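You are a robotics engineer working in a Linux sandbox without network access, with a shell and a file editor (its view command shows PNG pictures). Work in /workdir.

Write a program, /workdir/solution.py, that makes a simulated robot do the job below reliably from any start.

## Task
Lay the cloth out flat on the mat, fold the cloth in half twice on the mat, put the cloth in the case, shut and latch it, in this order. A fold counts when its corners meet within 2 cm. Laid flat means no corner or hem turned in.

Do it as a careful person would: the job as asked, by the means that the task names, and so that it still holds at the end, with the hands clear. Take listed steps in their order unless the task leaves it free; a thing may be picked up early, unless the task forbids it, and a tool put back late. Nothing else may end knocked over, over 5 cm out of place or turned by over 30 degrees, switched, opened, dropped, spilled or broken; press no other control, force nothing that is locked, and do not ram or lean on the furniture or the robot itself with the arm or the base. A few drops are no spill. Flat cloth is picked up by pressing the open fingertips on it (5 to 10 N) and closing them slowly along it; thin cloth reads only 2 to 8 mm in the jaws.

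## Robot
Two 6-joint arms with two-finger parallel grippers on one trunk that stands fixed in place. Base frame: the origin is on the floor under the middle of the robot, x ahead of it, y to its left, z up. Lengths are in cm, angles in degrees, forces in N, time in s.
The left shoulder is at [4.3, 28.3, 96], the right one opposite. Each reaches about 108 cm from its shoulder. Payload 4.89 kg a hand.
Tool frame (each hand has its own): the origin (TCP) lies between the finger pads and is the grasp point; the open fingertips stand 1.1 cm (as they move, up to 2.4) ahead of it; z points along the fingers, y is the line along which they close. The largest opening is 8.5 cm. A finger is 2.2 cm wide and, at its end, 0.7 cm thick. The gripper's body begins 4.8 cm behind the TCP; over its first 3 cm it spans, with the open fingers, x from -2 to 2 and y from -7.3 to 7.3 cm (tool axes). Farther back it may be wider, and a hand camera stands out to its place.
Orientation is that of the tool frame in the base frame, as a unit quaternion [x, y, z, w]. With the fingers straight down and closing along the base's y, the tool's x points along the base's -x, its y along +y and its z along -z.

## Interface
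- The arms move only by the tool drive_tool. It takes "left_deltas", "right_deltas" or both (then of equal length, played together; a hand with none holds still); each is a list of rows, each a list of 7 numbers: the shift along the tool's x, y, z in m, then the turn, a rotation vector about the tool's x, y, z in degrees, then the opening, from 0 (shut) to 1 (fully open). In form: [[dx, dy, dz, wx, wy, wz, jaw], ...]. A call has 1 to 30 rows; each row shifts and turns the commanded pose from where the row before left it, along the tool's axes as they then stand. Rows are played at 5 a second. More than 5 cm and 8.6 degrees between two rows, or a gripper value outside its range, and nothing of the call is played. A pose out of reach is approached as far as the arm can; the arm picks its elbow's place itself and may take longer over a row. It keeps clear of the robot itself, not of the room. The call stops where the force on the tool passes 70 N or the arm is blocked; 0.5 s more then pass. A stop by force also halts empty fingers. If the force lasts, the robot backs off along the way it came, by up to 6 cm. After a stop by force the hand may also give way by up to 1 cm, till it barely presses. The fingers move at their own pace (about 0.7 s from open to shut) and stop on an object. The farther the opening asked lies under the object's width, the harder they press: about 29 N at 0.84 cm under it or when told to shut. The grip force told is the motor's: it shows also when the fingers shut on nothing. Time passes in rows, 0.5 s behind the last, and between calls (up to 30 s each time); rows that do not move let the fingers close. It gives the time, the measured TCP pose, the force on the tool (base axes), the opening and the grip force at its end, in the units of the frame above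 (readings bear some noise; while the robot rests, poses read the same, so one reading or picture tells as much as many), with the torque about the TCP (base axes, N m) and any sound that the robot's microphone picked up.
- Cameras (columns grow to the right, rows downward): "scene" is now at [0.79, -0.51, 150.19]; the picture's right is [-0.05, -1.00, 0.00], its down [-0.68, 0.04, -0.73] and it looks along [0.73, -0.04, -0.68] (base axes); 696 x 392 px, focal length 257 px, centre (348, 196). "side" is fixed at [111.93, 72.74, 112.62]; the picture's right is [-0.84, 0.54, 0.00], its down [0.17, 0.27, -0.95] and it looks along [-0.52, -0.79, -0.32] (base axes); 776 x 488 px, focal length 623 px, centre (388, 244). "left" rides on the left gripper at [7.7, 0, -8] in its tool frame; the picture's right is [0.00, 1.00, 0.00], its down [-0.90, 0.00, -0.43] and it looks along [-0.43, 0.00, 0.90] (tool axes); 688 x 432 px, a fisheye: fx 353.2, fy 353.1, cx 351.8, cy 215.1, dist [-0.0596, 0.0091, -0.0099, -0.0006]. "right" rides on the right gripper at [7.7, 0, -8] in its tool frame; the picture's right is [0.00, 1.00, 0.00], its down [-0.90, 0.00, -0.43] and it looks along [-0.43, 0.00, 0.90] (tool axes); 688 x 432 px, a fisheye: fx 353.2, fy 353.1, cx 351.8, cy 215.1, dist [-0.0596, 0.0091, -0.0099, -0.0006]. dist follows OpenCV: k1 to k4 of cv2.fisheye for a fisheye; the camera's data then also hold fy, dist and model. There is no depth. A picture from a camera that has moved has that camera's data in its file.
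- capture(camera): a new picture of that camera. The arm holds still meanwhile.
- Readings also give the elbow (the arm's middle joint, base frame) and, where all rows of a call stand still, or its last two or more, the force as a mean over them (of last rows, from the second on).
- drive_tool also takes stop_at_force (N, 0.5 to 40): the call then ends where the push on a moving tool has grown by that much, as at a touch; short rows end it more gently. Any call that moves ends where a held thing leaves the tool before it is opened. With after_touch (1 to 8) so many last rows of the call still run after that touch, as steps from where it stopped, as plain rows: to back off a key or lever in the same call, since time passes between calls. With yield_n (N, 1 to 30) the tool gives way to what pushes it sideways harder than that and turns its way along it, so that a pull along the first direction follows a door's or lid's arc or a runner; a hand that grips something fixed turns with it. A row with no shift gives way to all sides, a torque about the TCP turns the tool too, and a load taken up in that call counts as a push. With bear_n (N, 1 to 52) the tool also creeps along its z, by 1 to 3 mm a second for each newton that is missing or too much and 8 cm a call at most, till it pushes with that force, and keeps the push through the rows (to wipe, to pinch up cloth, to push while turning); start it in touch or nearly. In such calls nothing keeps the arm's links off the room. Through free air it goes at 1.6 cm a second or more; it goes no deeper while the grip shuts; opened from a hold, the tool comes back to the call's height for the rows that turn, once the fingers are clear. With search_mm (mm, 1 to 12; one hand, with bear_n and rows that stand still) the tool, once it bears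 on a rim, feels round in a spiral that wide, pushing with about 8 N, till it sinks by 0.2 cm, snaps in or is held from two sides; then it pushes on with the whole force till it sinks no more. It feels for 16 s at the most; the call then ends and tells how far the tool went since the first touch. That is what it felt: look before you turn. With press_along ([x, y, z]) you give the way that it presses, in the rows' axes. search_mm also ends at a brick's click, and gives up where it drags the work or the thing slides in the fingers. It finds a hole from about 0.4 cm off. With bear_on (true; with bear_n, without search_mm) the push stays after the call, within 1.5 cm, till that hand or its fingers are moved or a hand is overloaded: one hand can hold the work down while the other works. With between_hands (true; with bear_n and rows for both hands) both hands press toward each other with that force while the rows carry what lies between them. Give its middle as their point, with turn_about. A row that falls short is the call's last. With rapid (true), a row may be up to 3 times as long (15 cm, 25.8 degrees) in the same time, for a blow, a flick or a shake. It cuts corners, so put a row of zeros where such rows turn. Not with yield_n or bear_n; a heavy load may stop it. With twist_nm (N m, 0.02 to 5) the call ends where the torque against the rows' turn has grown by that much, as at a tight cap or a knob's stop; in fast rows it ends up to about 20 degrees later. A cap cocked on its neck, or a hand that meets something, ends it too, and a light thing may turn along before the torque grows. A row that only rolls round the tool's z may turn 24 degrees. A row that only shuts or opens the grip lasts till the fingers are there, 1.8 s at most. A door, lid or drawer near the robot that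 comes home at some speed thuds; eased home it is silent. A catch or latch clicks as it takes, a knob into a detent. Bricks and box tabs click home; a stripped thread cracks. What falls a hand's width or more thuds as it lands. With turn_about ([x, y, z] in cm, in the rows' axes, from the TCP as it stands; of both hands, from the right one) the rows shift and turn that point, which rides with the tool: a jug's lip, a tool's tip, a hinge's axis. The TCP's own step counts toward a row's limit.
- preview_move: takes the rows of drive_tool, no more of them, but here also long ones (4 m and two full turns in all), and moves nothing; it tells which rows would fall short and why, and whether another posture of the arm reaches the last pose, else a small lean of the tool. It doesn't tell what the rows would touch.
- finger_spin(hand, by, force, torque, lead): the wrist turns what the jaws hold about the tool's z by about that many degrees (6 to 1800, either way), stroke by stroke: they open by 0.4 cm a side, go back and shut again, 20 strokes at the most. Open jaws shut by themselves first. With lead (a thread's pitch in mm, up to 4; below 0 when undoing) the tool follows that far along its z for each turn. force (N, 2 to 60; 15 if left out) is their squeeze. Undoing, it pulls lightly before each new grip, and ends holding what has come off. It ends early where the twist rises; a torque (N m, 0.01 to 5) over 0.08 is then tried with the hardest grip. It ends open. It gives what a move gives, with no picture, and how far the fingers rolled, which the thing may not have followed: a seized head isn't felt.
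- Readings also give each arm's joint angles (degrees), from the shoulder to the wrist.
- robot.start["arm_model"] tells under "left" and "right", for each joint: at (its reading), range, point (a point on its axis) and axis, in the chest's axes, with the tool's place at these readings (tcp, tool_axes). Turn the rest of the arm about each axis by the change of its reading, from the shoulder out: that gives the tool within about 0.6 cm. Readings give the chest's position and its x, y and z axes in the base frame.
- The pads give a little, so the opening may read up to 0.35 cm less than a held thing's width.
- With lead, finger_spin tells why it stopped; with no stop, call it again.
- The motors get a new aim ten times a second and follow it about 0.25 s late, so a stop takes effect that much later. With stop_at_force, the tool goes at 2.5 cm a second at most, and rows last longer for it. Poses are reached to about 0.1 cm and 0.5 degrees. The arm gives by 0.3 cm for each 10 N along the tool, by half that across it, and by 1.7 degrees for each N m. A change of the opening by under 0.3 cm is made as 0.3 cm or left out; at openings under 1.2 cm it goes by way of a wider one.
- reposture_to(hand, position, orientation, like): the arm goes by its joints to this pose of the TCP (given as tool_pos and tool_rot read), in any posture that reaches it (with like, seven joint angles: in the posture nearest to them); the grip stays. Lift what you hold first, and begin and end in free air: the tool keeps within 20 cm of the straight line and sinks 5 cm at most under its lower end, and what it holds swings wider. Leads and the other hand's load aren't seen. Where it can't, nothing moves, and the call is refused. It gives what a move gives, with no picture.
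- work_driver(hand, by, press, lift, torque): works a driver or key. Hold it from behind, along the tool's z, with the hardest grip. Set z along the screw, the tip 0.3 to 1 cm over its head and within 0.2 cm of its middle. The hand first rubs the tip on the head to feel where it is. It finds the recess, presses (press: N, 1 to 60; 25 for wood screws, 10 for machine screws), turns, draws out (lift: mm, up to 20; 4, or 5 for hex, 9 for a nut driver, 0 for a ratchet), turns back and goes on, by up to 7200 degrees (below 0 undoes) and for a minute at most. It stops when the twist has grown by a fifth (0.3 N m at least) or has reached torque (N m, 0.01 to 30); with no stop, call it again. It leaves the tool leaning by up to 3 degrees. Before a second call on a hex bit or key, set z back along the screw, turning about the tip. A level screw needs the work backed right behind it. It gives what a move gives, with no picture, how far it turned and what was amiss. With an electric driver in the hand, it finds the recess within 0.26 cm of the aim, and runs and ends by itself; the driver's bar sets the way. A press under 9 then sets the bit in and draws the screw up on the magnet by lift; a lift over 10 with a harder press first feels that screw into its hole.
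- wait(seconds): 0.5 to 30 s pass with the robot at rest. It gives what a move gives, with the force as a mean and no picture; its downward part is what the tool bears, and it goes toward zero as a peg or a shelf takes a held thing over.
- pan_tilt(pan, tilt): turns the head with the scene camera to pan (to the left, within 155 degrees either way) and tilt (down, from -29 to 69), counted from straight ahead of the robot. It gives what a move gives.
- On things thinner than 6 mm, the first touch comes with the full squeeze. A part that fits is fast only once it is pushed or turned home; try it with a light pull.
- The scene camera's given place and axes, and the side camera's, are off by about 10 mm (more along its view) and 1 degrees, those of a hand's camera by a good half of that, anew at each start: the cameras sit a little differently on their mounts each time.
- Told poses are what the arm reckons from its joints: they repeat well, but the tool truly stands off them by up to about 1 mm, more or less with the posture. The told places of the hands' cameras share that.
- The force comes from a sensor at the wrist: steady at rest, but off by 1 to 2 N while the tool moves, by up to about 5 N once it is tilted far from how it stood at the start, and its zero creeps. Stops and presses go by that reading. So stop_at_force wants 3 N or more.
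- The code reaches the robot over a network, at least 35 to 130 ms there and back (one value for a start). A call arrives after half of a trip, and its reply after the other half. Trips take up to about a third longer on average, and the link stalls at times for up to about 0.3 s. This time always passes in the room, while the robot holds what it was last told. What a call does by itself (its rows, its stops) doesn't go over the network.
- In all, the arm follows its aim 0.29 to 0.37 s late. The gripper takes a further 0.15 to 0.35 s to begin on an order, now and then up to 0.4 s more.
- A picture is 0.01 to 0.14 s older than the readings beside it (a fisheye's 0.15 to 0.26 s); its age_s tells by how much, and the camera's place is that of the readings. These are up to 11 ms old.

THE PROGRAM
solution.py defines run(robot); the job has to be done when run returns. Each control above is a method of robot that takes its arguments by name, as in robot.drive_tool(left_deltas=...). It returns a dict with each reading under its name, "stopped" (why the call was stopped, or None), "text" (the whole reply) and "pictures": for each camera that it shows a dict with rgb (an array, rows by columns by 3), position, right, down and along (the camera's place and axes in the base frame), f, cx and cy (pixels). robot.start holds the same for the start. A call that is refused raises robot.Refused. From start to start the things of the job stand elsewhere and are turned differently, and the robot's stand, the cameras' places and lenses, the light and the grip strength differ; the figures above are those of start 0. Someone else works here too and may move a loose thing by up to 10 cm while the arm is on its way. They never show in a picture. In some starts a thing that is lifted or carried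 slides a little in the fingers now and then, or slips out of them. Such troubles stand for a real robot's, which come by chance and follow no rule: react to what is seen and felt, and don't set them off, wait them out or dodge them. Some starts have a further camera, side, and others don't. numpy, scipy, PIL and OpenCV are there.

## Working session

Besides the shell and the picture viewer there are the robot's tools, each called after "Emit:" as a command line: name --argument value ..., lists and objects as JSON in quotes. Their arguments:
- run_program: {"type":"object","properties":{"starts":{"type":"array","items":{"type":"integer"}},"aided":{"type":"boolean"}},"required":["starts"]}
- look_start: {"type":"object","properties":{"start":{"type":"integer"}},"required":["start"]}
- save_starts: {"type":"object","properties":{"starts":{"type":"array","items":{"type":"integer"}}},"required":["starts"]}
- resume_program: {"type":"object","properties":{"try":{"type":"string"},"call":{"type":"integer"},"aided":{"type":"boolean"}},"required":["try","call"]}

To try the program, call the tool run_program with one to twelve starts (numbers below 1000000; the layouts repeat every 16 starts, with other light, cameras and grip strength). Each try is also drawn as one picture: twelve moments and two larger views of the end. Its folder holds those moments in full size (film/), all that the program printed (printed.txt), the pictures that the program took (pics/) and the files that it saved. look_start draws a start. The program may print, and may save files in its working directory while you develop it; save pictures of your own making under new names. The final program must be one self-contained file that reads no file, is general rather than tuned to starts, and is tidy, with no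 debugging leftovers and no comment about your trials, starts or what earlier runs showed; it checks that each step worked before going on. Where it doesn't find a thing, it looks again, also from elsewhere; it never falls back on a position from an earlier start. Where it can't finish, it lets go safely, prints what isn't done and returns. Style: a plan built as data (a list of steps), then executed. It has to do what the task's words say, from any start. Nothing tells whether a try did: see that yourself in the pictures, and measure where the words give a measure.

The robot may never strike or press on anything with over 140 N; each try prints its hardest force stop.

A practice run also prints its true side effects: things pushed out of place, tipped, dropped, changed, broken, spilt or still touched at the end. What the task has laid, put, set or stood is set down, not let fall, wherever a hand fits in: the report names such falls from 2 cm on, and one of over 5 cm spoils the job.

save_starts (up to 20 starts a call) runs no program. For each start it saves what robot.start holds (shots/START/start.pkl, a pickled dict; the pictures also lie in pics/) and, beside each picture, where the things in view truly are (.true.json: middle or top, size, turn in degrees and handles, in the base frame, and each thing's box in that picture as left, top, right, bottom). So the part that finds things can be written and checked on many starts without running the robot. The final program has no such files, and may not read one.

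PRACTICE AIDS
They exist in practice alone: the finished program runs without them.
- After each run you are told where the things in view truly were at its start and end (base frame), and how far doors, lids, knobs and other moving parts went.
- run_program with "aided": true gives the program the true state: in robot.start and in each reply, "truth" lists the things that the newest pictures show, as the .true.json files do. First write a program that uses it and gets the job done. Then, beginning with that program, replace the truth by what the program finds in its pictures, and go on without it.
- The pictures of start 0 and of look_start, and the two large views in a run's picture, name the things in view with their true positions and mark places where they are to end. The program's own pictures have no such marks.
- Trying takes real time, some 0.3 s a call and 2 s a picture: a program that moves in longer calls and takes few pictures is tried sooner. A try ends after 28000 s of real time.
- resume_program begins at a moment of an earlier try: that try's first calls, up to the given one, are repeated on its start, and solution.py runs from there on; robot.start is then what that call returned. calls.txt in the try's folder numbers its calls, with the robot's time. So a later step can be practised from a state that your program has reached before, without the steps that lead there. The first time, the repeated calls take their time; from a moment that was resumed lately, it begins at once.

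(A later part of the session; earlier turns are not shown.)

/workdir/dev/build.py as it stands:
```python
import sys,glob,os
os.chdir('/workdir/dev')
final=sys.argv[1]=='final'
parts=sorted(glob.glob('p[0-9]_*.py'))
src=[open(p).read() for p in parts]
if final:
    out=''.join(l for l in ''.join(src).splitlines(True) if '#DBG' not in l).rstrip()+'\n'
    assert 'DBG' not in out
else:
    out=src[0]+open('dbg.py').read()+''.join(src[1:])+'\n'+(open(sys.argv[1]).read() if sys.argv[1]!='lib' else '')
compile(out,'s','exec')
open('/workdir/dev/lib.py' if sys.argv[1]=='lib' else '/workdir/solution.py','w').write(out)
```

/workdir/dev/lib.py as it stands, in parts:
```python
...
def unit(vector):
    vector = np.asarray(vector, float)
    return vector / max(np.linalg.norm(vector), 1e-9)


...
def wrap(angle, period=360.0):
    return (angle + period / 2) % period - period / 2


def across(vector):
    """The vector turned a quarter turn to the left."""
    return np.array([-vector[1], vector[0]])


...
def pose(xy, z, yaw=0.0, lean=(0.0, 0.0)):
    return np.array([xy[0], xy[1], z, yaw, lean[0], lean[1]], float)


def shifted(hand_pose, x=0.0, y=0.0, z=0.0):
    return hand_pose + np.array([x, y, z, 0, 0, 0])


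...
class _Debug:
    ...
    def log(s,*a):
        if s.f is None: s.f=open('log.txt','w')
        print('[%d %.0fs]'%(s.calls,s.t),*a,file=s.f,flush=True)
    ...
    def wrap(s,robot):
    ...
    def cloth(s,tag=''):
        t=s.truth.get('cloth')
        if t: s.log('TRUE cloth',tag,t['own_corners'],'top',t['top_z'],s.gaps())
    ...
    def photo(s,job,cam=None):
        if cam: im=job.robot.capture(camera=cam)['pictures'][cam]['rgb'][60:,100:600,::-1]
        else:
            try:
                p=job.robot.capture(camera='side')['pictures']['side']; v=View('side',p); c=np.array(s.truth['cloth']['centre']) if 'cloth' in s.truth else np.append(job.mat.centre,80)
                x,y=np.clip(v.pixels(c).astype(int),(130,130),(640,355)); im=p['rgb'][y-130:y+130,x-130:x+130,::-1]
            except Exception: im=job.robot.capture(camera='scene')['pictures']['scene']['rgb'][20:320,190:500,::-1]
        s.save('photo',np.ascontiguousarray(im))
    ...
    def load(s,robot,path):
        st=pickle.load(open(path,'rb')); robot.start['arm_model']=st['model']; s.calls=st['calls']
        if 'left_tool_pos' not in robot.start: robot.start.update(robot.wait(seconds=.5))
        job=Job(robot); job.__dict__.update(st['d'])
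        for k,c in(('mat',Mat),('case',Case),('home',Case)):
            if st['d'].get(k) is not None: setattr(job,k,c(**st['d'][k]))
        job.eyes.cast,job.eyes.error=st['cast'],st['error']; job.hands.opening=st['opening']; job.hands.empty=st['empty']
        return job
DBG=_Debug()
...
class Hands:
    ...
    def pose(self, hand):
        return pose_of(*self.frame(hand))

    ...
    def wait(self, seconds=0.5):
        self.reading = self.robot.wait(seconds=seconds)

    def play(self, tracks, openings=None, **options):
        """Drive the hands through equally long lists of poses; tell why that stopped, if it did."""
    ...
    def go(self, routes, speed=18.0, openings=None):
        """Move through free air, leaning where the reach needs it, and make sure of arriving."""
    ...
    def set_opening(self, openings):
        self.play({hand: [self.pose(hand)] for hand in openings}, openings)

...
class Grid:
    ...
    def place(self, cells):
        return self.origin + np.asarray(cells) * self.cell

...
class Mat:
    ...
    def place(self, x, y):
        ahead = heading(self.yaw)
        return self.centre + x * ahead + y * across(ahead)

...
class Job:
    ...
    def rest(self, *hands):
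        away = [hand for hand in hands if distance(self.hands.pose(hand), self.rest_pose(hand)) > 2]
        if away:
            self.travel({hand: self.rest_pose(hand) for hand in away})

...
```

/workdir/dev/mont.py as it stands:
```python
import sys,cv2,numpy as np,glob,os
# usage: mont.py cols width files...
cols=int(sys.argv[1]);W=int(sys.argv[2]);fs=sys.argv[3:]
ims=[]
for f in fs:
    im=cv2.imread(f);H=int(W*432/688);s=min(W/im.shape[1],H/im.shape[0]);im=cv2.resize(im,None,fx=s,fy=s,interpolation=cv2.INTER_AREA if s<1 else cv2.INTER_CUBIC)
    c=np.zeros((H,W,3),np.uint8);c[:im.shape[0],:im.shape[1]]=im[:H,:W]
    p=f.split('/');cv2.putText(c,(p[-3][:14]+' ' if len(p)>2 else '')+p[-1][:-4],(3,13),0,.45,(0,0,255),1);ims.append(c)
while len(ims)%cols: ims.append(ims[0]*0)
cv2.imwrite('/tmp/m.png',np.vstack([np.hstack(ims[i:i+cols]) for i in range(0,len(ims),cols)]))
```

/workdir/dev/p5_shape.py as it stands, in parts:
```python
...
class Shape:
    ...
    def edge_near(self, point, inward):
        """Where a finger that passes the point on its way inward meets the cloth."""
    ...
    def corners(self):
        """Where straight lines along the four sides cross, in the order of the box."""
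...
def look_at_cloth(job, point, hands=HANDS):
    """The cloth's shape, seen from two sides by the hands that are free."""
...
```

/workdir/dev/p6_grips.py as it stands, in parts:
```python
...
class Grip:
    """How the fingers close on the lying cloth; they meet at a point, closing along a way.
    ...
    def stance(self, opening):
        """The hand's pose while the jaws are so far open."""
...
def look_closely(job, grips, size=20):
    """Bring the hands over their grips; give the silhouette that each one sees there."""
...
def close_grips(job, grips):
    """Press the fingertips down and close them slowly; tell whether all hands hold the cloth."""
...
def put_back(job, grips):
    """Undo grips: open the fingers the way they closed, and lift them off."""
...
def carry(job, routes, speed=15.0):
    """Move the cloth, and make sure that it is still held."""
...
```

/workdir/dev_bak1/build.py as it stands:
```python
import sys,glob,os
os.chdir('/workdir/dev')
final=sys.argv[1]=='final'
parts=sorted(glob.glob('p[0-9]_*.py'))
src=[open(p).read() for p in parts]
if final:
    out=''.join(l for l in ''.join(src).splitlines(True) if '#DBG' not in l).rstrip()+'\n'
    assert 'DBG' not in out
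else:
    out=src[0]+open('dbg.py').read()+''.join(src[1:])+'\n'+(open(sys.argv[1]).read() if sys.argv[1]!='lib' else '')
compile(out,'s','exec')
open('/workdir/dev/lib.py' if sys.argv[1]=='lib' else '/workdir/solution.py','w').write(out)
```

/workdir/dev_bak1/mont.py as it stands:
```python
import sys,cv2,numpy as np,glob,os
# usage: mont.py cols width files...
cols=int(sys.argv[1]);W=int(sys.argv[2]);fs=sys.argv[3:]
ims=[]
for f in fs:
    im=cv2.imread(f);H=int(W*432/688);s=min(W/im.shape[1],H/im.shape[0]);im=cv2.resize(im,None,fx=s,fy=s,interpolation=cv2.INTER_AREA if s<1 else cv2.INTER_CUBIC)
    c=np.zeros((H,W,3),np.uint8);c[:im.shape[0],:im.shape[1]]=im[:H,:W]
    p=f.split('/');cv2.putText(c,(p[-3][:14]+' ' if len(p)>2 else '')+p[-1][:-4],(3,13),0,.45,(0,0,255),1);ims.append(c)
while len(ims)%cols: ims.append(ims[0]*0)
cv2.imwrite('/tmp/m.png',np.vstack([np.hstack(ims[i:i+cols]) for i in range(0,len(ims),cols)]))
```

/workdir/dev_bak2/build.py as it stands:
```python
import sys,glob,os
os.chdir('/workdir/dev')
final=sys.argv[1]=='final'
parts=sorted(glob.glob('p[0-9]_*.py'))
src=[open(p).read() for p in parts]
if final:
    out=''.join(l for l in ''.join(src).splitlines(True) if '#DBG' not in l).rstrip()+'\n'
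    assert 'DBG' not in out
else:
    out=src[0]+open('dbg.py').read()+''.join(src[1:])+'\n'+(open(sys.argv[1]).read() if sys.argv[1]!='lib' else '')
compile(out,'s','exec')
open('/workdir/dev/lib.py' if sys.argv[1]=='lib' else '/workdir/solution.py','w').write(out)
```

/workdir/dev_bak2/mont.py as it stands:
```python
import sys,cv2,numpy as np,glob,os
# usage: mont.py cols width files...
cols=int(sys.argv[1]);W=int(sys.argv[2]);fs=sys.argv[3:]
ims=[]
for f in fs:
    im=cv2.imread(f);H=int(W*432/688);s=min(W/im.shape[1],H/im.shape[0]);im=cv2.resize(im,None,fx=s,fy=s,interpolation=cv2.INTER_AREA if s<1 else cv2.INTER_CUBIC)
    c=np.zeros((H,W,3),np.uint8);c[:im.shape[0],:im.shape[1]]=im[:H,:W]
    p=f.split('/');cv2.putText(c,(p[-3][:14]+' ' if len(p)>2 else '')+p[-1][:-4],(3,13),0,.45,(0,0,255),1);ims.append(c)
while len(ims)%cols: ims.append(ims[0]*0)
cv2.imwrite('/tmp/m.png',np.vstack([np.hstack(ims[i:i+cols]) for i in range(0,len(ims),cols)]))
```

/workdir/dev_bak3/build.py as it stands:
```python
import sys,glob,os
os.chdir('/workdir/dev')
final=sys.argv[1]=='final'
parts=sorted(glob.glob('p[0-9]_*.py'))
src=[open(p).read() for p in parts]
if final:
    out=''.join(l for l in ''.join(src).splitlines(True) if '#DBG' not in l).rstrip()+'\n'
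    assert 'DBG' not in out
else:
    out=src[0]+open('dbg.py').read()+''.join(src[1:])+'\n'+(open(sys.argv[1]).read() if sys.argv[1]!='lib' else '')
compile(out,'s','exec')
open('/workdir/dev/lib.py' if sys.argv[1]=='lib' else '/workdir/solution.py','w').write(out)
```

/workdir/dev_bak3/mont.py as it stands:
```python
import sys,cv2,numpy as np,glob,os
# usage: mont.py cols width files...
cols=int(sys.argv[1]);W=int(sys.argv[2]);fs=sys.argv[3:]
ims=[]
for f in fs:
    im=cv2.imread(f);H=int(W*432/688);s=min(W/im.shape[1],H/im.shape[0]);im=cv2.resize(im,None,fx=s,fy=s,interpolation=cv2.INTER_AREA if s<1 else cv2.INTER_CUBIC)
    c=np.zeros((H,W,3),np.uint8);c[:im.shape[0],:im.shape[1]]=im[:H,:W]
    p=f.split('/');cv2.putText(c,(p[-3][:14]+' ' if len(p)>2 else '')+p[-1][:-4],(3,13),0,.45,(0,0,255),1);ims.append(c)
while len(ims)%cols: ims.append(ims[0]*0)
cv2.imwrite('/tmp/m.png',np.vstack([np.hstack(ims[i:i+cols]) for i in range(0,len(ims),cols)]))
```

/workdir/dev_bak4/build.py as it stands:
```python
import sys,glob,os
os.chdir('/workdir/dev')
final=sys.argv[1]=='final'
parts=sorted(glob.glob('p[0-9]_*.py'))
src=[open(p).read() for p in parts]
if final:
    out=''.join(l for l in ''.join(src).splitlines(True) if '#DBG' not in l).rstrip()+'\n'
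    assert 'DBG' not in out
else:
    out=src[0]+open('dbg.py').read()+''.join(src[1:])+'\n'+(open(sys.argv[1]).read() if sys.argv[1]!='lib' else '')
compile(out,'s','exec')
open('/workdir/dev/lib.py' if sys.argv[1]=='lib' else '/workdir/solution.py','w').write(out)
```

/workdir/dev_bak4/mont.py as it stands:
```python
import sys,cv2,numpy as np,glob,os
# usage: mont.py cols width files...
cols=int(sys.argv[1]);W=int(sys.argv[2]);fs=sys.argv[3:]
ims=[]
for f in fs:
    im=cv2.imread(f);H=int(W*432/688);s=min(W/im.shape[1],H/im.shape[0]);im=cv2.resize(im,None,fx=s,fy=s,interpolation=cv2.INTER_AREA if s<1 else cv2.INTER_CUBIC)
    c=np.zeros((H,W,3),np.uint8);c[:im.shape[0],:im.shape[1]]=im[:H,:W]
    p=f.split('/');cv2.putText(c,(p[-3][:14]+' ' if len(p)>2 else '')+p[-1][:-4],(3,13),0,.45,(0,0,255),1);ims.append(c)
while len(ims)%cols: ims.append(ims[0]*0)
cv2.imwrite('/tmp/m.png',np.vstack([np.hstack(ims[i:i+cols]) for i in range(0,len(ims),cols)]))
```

View /tmp/m.png

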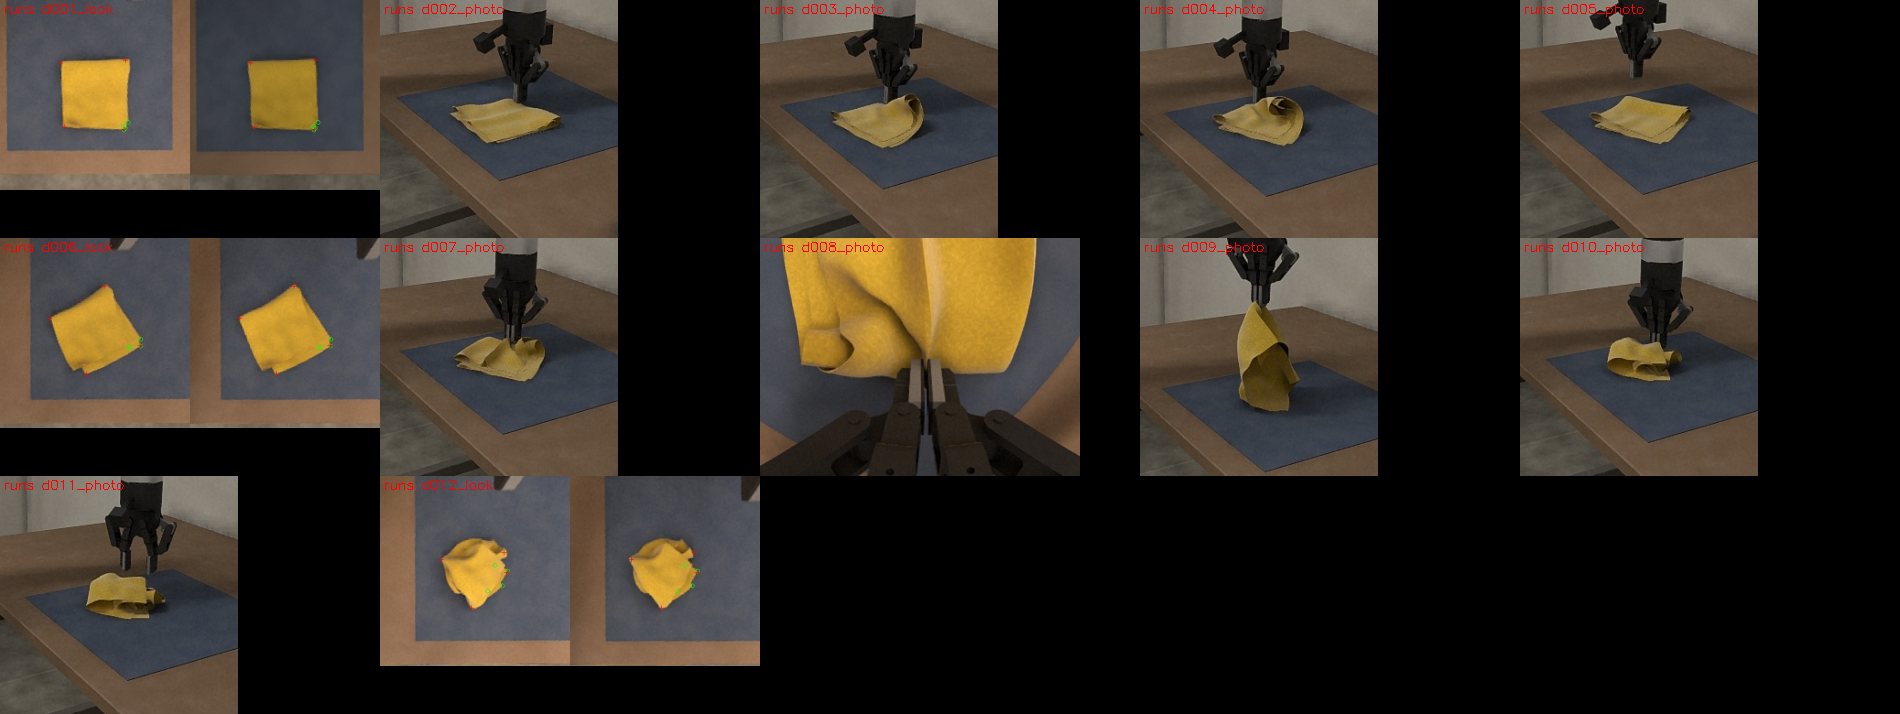

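```bash
cd /workdir/dev; cat > e56.py <<'E'
def run(robot):
    job=DBG.load(DBG.wrap(robot), '/workdir/runs/083_start53/state_6_222.pkl')
    hands=job.hands; z=job.mat.z; H='right'
    def tell(tag):
        DBG.photo(job); DBG.cloth(tag); DBG.log(hands.pose(H),hands.width(H))
    shape=look_at_cloth(job, job.mat.place(-6,0))
    job.rest('left')
    for depth,width in ((2.4,8.0),(1.7,6.6)):
        c=shape.corners(); inward=unit(c[3]-c[1])
        grip=Grip(job,H,c[1]+depth*inward,across(inward),width,facing=45)
        job.hands.go({H:shifted(grip.stance(grip.width),z=8)})
        close_grips(job,{H:grip}); tell('pinched'); DBG.photo(job,H)
        P=lambda a,h,l=0: pose(grip.point+a*inward,z+h,grip.yaw,l*inward)
        carry(job,{H:[P(1,4),P(6,13),P(9,21)]},8)
        tell('hanging')
        carry(job,{H:[P(18,18),P(13,14,10),P(4,5,20),P(0,1.2,20)]},8)
        tell('down')
        hands.go({H:P(0,1.4,20)},3,{H:4.5})
        hands.go({H:[P(-2,4,20),P(-3,9,10)]},6)
        tell('released')
        shape=look_at_cloth(job, job.mat.place(-6,0),[H])
E
python3 build.py e56.py
```

```text
(no output)
```

Emit:
resume_program --try "083_start53" --call 222 --aided true

```text
start 53: the program ran to its end; ended at 503 s after 45 calls; force stops 0; side effects: none; picture: runs/092_start53/film.png
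truly, at the start (base frame, cm): cloth middle [83.2, 34.0, 75.6], its own corners [[90.8, 39.0, 74.1], [88.7, 31.2, 74.1], [74.1, 25.0, 74.1], [86.0, 38.8, 79.0]], 30% lying open; mat top [86.0, 0.0, 74.2], turned -90.0 degrees; case top [76.9, -27.3, 74.5], turned 7.0 degrees; case lid middle [75.2, -14.4, 88.9], turned to 112.0 degrees (shut 0.0, open 112.0); case middle [77.0, -27.8, 77.0], turned 7.0 degrees; case latch middle [78.4, -38.6, 78.4], turned to 75.0 degrees (shut 0.0, open 75.0)
truly, at the end (base frame, cm): cloth middle [80.6, -0.6, 76.2], its own corners [[74.2, -5.7, 74.3], [77.9, -7.7, 74.6], [78.1, -5.9, 74.3], [76.1, -6.4, 74.3]], 19% lying open; mat top [86.0, 0.0, 74.2], turned -90.0 degrees; case top [81.2, -44.9, 74.4], turned -180.0 degrees
truly, parts that move: case lid turns from 0 (shut) to 112 (open) degrees: 112 at the start, 112 to 112 on the way, 112 at the end; case latch turns from 0 (shut) to 75 (open) degrees: 75 at the start, 75 to 75 on the way, 75 at the end
```

```bash
cd /workdir; grep -v "  view\|saved\|drive\|landed" runs/092_start53/log.txt | cut -c1-210; python3 dev/mont.py 5 380 runs/092_start53/d*.jpg
```

```text
[226 423s] TRUE cloth look [[73.0, -7.2, 74.3], [74.6, -8.0, 74.3], [73.3, -7.5, 74.5], [73.7, -7.1, 74.4]] top 76.1 d01,12,23,30,02,13=[1.8 1.4 0.6 0.7 0.5 1.3] open 0.26
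[226 423s] area 200
[232 446s] GRIP [('right', 0, 8.0, array([85.5,  4.5]), 0.28, True)]
[233 446s] TRUE cloth pinched [[73.2, -6.7, 74.3], [74.7, -7.5, 74.3], [73.5, -6.7, 74.6], [73.9, -6.6, 74.5]] top 78.6 d01,12,23,30,02,13=[1.7 1.5 0.4 0.7 0.4 1.2] open 0.22
[233 446s] [85.5   4.63 75.29 44.71  2.99  2.97] 0.28
[236 450s] TRUE cloth hanging [[75.4, -5.6, 83.0], [77.7, -6.2, 82.3], [74.7, -6.2, 84.5], [76.0, -6.8, 83.9]] top 98.7 d01,12,23,30,02,13=[2.5 3.7 1.6 1.6 1.8 2.4] open 0.12
[236 450s] [79.07 -1.77 95.16 44.67  0.15 -0.06] 0.28
[238 455s] TRUE cloth down [[74.3, -4.9, 74.6], [76.2, -7.6, 74.3], [74.5, -6.3, 74.4], [75.7, -7.1, 74.3]] top 78.7 d01,12,23,30,02,13=[3.3 2.1 1.4 2.6 1.4 0.7] open 0.19
[238 455s] [85.33  4.48 75.27 44.35  5.32 -2.41] 0.28
[241 460s] TRUE cloth released [[74.2, -4.9, 74.4], [76.2, -7.6, 74.3], [74.6, -6.6, 74.3], [75.8, -7.2, 74.3]] top 78.6 d01,12,23,30,02,13=[3.4 1.9 1.3 2.8 1.7 0.6] open 0.20
[241 460s] [87.55  6.66 83.13 44.72 11.95  4.17] 4.48
[247 467s] TRUE cloth look [[74.2, -4.9, 74.4], [76.2, -7.6, 74.3], [74.6, -6.6, 74.3], [75.8, -7.2, 74.3]] top 78.6 d01,12,23,30,02,13=[3.4 1.9 1.3 2.8 1.7 0.6] open 0.20
[247 467s] area 151
[252 481s] GRIP [('right', 0, 6.6, array([85.3,  3.9]), 0.8, True)]
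[253 481s] TRUE cloth pinched [[74.2, -5.0, 74.3], [76.3, -7.6, 74.3], [75.6, -7.1, 74.4], [76.1, -7.4, 74.3]] top 80.3 d01,12,23,30,02,13=[3.3 0.9 0.6 3.1 2.5 0.3] open 0.18
[253 481s] [85.36  3.96 75.08 44.92  2.    2.07] 0.8
[256 485s] TRUE cloth hanging [[74.0, -6.0, 84.9], [78.8, -6.9, 84.0], [76.7, -7.7, 87.0], [75.5, -7.4, 86.0]] top 100.0 d01,12,23,30,02,13=[5.  3.7 1.6 2.3 3.8 3.9] open 0.12
[256 485s] [79.   -2.44 95.19 45.03 -0.19  0.17] 0.76
[258 491s] TRUE cloth down [[74.2, -5.7, 74.3], [77.9, -7.7, 74.6], [78.1, -5.9, 74.3], [76.1, -6.4, 74.3]] top 80.6 d01,12,23,30,02,13=[4.2 1.8 2.1 2.  3.9 2.2] open 0.17
[258 491s] [85.33  3.84 75.37 45.01  5.07 -3.24] 0.76
[261 495s] TRUE cloth released [[74.2, -5.7, 74.3], [77.9, -7.7, 74.6], [78.1, -5.9, 74.3], [76.1, -6.4, 74.3]] top 79.8 d01,12,23,30,02,13=[4.2 1.8 2.1 2.  3.9 2.2] open 0.19
[261 495s] [87.44  6.02 83.09 44.78 10.65  3.39] 4.48
[267 502s] TRUE cloth look [[74.2, -5.7, 74.3], [77.9, -7.7, 74.6], [78.1, -5.9, 74.3], [76.1, -6.4, 74.3]] top 79.8 d01,12,23,30,02,13=[4.2 1.8 2.1 2.  3.9 2.2] open 0.19
[267 502s] area 140
```

View /tmp/m.png

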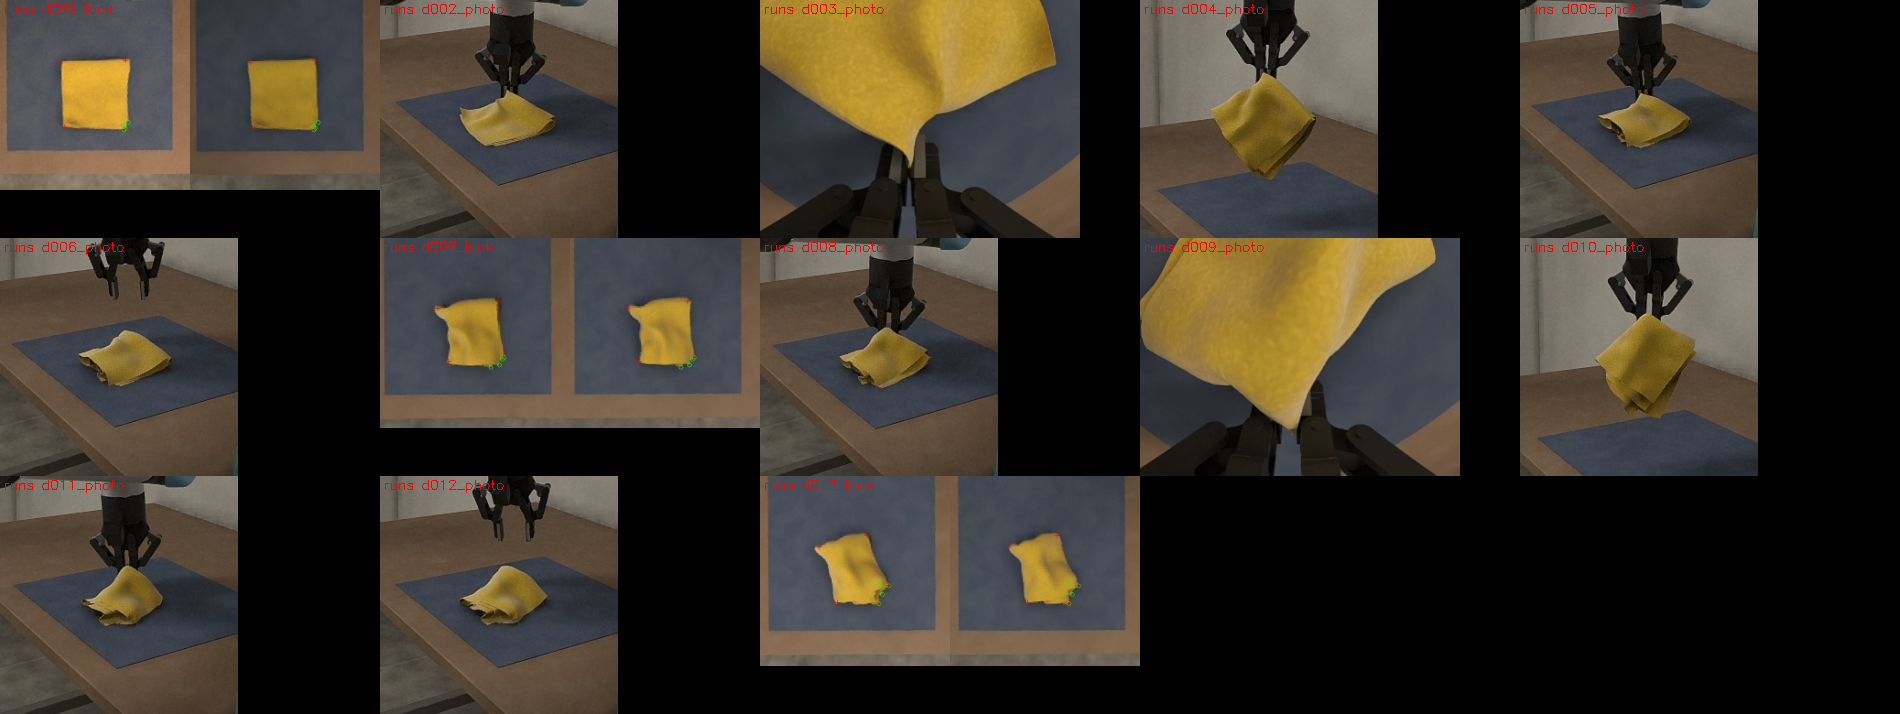

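```bash
cd /workdir/dev; cat > e57.py <<'E'
def scoop_only(job,H,grip):
    hands=job.hands; first=grip.stance(grip.width)
    hands.go({H:[shifted(first,z=3.5),shifted(first,z=.7)]},openings={H:grip.width})
    press={"bear_n":20,"bear_on":True}
    hands.play({H:[hands.pose(H)]*8},**press)
    sunk=hands.pose(H)[2]-first[2]
    shares=np.maximum(np.linspace(0.9,-0.3,13),0)
    hands.play({H:[shifted(grip.stance(s*grip.width),z=sunk) for s in shares]},{H:shares*grip.width},**press)
def run(robot):
    job=DBG.load(DBG.wrap(robot), '/workdir/runs/083_start53/state_6_222.pkl')
    hands=job.hands; z=job.mat.z; H='right'
    def tell(tag):
        DBG.log(tag,hands.pose(H),hands.width(H))
    shape=look_at_cloth(job, job.mat.place(-6,0))
    job.rest('left')
    c=shape.corners()
    for (a,b),share,depth in (((3,2),.42,4.3),((0,3),.42,5.5),((3,2),.75,5.5)):
        edge=c[a]+share*(c[b]-c[a]); inward=across(unit(c[b]-c[a]))
        def scoop(): return Grip(job,H,edge+depth*inward,inward,depth+.7,layers=4,facing=0 if a==3 else -90)
        hands.go({H:shifted(scoop().stance(5),z=10)})
        edge=look_closely(job,{H:scoop()})[H].edge_near(edge,inward); grip=scoop()
        scoop_only(job,H,grip); tell('SCOOP %s'%depth); DBG.photo(job,H); DBG.cloth()
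        if hands.width(H)>.52:
            hands.wait(2); tell('waited')
        for lift in (0,.4,.4,.4):
            if hands.width(H)<.52: break
            p=hands.pose(H); w=hands.width(H)+.5
            hands.set_opening({H:w})
            hands.play({H:[shifted(p,z=lift/2),shifted(p,z=lift)]})
            hands.set_opening({H:0}); tell('lift %s'%lift); DBG.photo(job,H)
        hands.go({H:shifted(hands.pose(H),z=2.5)},6); DBG.photo(job); DBG.cloth('up')
        put_back(job,{H:grip})
E
python3 build.py e57.py
```

```text
(no output)
```

Emit:
resume_program --try "083_start53" --call 222 --aided true

```text
start 53: the program ran to its end; ended at 564 s after 95 calls; force stops 0; side effects: none; picture: runs/093_start53/film.png
truly, at the start (base frame, cm): cloth middle [83.2, 34.0, 75.6], its own corners [[90.8, 39.0, 74.1], [88.7, 31.2, 74.1], [74.1, 25.0, 74.1], [86.0, 38.8, 79.0]], 30% lying open; mat top [86.0, 0.0, 74.2], turned -90.0 degrees; case top [76.9, -27.3, 74.5], turned 7.0 degrees; case lid middle [75.2, -14.4, 88.9], turned to 112.0 degrees (shut 0.0, open 112.0); case middle [77.0, -27.8, 77.0], turned 7.0 degrees; case latch middle [78.4, -38.6, 78.4], turned to 75.0 degrees (shut 0.0, open 75.0)
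truly, at the end (base frame, cm): cloth middle [79.6, -0.1, 75.0], its own corners [[74.3, -6.2, 74.3], [77.1, -7.1, 74.3], [78.2, -6.8, 74.3], [74.0, -6.0, 74.3]], 23% lying open; mat top [86.0, 0.0, 74.2], turned -90.0 degrees; case top [81.2, -44.9, 74.4], turned -180.0 degrees; case latch middle [81.2, -33.6, 78.4], turned to 75.0 degrees (shut 0.0, open 75.0); case middle [81.2, -44.5, 76.9], turned -180.0 degrees
truly, parts that move: case lid turns from 0 (shut) to 112 (open) degrees: 112 at the start, 112 to 112 on the way, 112 at the end; case latch turns from 0 (shut) to 75 (open) degrees: 75 at the start, 75 to 75 on the way, 75 at the end
```

```bash
cd /workdir; grep -v "  view\|saved\|drive\|landed" runs/093_start53/log.txt | cut -c1-210; python3 dev/mont.py 5 380 runs/093_start53/d*.jpg
```

```text
[226 423s] TRUE cloth look [[73.0, -7.2, 74.3], [74.6, -8.0, 74.3], [73.3, -7.5, 74.5], [73.7, -7.1, 74.4]] top 76.1 d01,12,23,30,02,13=[1.8 1.4 0.6 0.7 0.5 1.3] open 0.26
[226 423s] area 200
[234 442s] SCOOP 4.3 [79.36 -4.12 74.32 -0.46  0.26  7.79] 1.16
[235 442s] TRUE cloth  [[74.0, -6.2, 75.6], [75.4, -6.0, 74.5], [74.7, -6.4, 77.0], [74.5, -5.2, 76.6]] top 77.8 d01,12,23,30,02,13=[1.8 2.6 1.3 1.5 1.6 2.4] open 0.23
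[236 442s] waited [79.36 -4.12 74.32 -0.46  0.26  7.79] 1.16
[239 448s] lift 0 [79.3  -4.05 74.31 -0.57  0.39  8.37] 0.68
[243 453s] lift 0.4 [79.23 -3.89 74.33 -0.57  0.16  8.37] 0.56
[247 462s] lift 0.4 [79.16 -3.81 74.33 -0.57  0.39  8.49] 0.6
[251 468s] lift 0.4 [79.13 -3.74 74.39 -0.57  0.39  8.37] 0.44
[254 470s] TRUE cloth up [[73.2, -4.7, 78.3], [76.0, -5.5, 76.3], [76.5, -3.9, 81.3], [74.1, -4.4, 78.9]] top 81.3 d01,12,23,30,02,13=[3.5 5.3 3.4 1.1 4.5 3.4] open 0.22
[264 488s] SCOOP 5.5 [ 78.19  -0.06  74.33 -92.28   7.78  -0.64] 1.4
[265 488s] TRUE cloth  [[74.0, -4.1, 74.5], [75.4, -5.7, 74.9], [75.0, -5.2, 76.8], [75.1, -3.7, 77.5]] top 78.3 d01,12,23,30,02,13=[2.2 2.  1.7 3.2 2.7 3.3] open 0.22
[266 488s] waited [ 78.2   -0.06  74.33 -92.28   7.78  -0.64] 1.4
[269 495s] lift 0 [ 78.15  -0.04  74.33 -92.03   7.78  -0.46] 1.36
[273 500s] lift 0.4 [ 78.11  -0.1   74.34 -92.03   7.85  -0.87] 1.36
[277 504s] lift 0.4 [ 78.25  -0.2   74.35 -92.6    8.18  -0.75] 1.32
[281 513s] lift 0.4 [ 78.33  -0.2   74.59 -92.6    8.18  -0.75] 0.32
[284 515s] TRUE cloth up [[75.5, -4.7, 77.1], [76.4, -6.6, 74.5], [75.9, -6.7, 79.5], [76.7, -4.8, 80.9]] top 81.0 d01,12,23,30,02,13=[3.3 5.  2.5 4.  3.1 6.7] open 0.21
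[294 533s] SCOOP 5.5 [84.28 -1.84 74.32 -0.57 -0.08  7.91] 1.24
[295 533s] TRUE cloth  [[73.8, -6.0, 74.6], [75.8, -7.0, 74.3], [76.1, -6.9, 75.1], [73.7, -5.7, 76.2]] top 77.7 d01,12,23,30,02,13=[2.3 0.9 2.9 1.6 2.5 3.1] open 0.21
[296 533s] waited [84.28 -1.84 74.32 -0.57 -0.08  7.91] 1.24
[299 540s] lift 0 [84.28 -1.82 74.33 -0.34  0.02  8.26] 1.2
[303 547s] lift 0.4 [84.26 -1.9  74.31 -0.34  0.14  8.26] 1.16
[307 553s] lift 0.4 [84.18 -1.76 74.31 -0.57  0.15  8.02] 1.16
[311 558s] lift 0.4 [84.08 -1.63 74.33 -0.69 -0.07  8.02] 1.16
[314 559s] TRUE cloth up [[75.0, -6.2, 74.5], [76.7, -6.8, 74.3], [78.7, -6.5, 75.1], [74.8, -5.9, 75.2]] top 80.3 d01,12,23,30,02,13=[1.8 2.2 3.9 0.8 3.8 2.3] open 0.21
```

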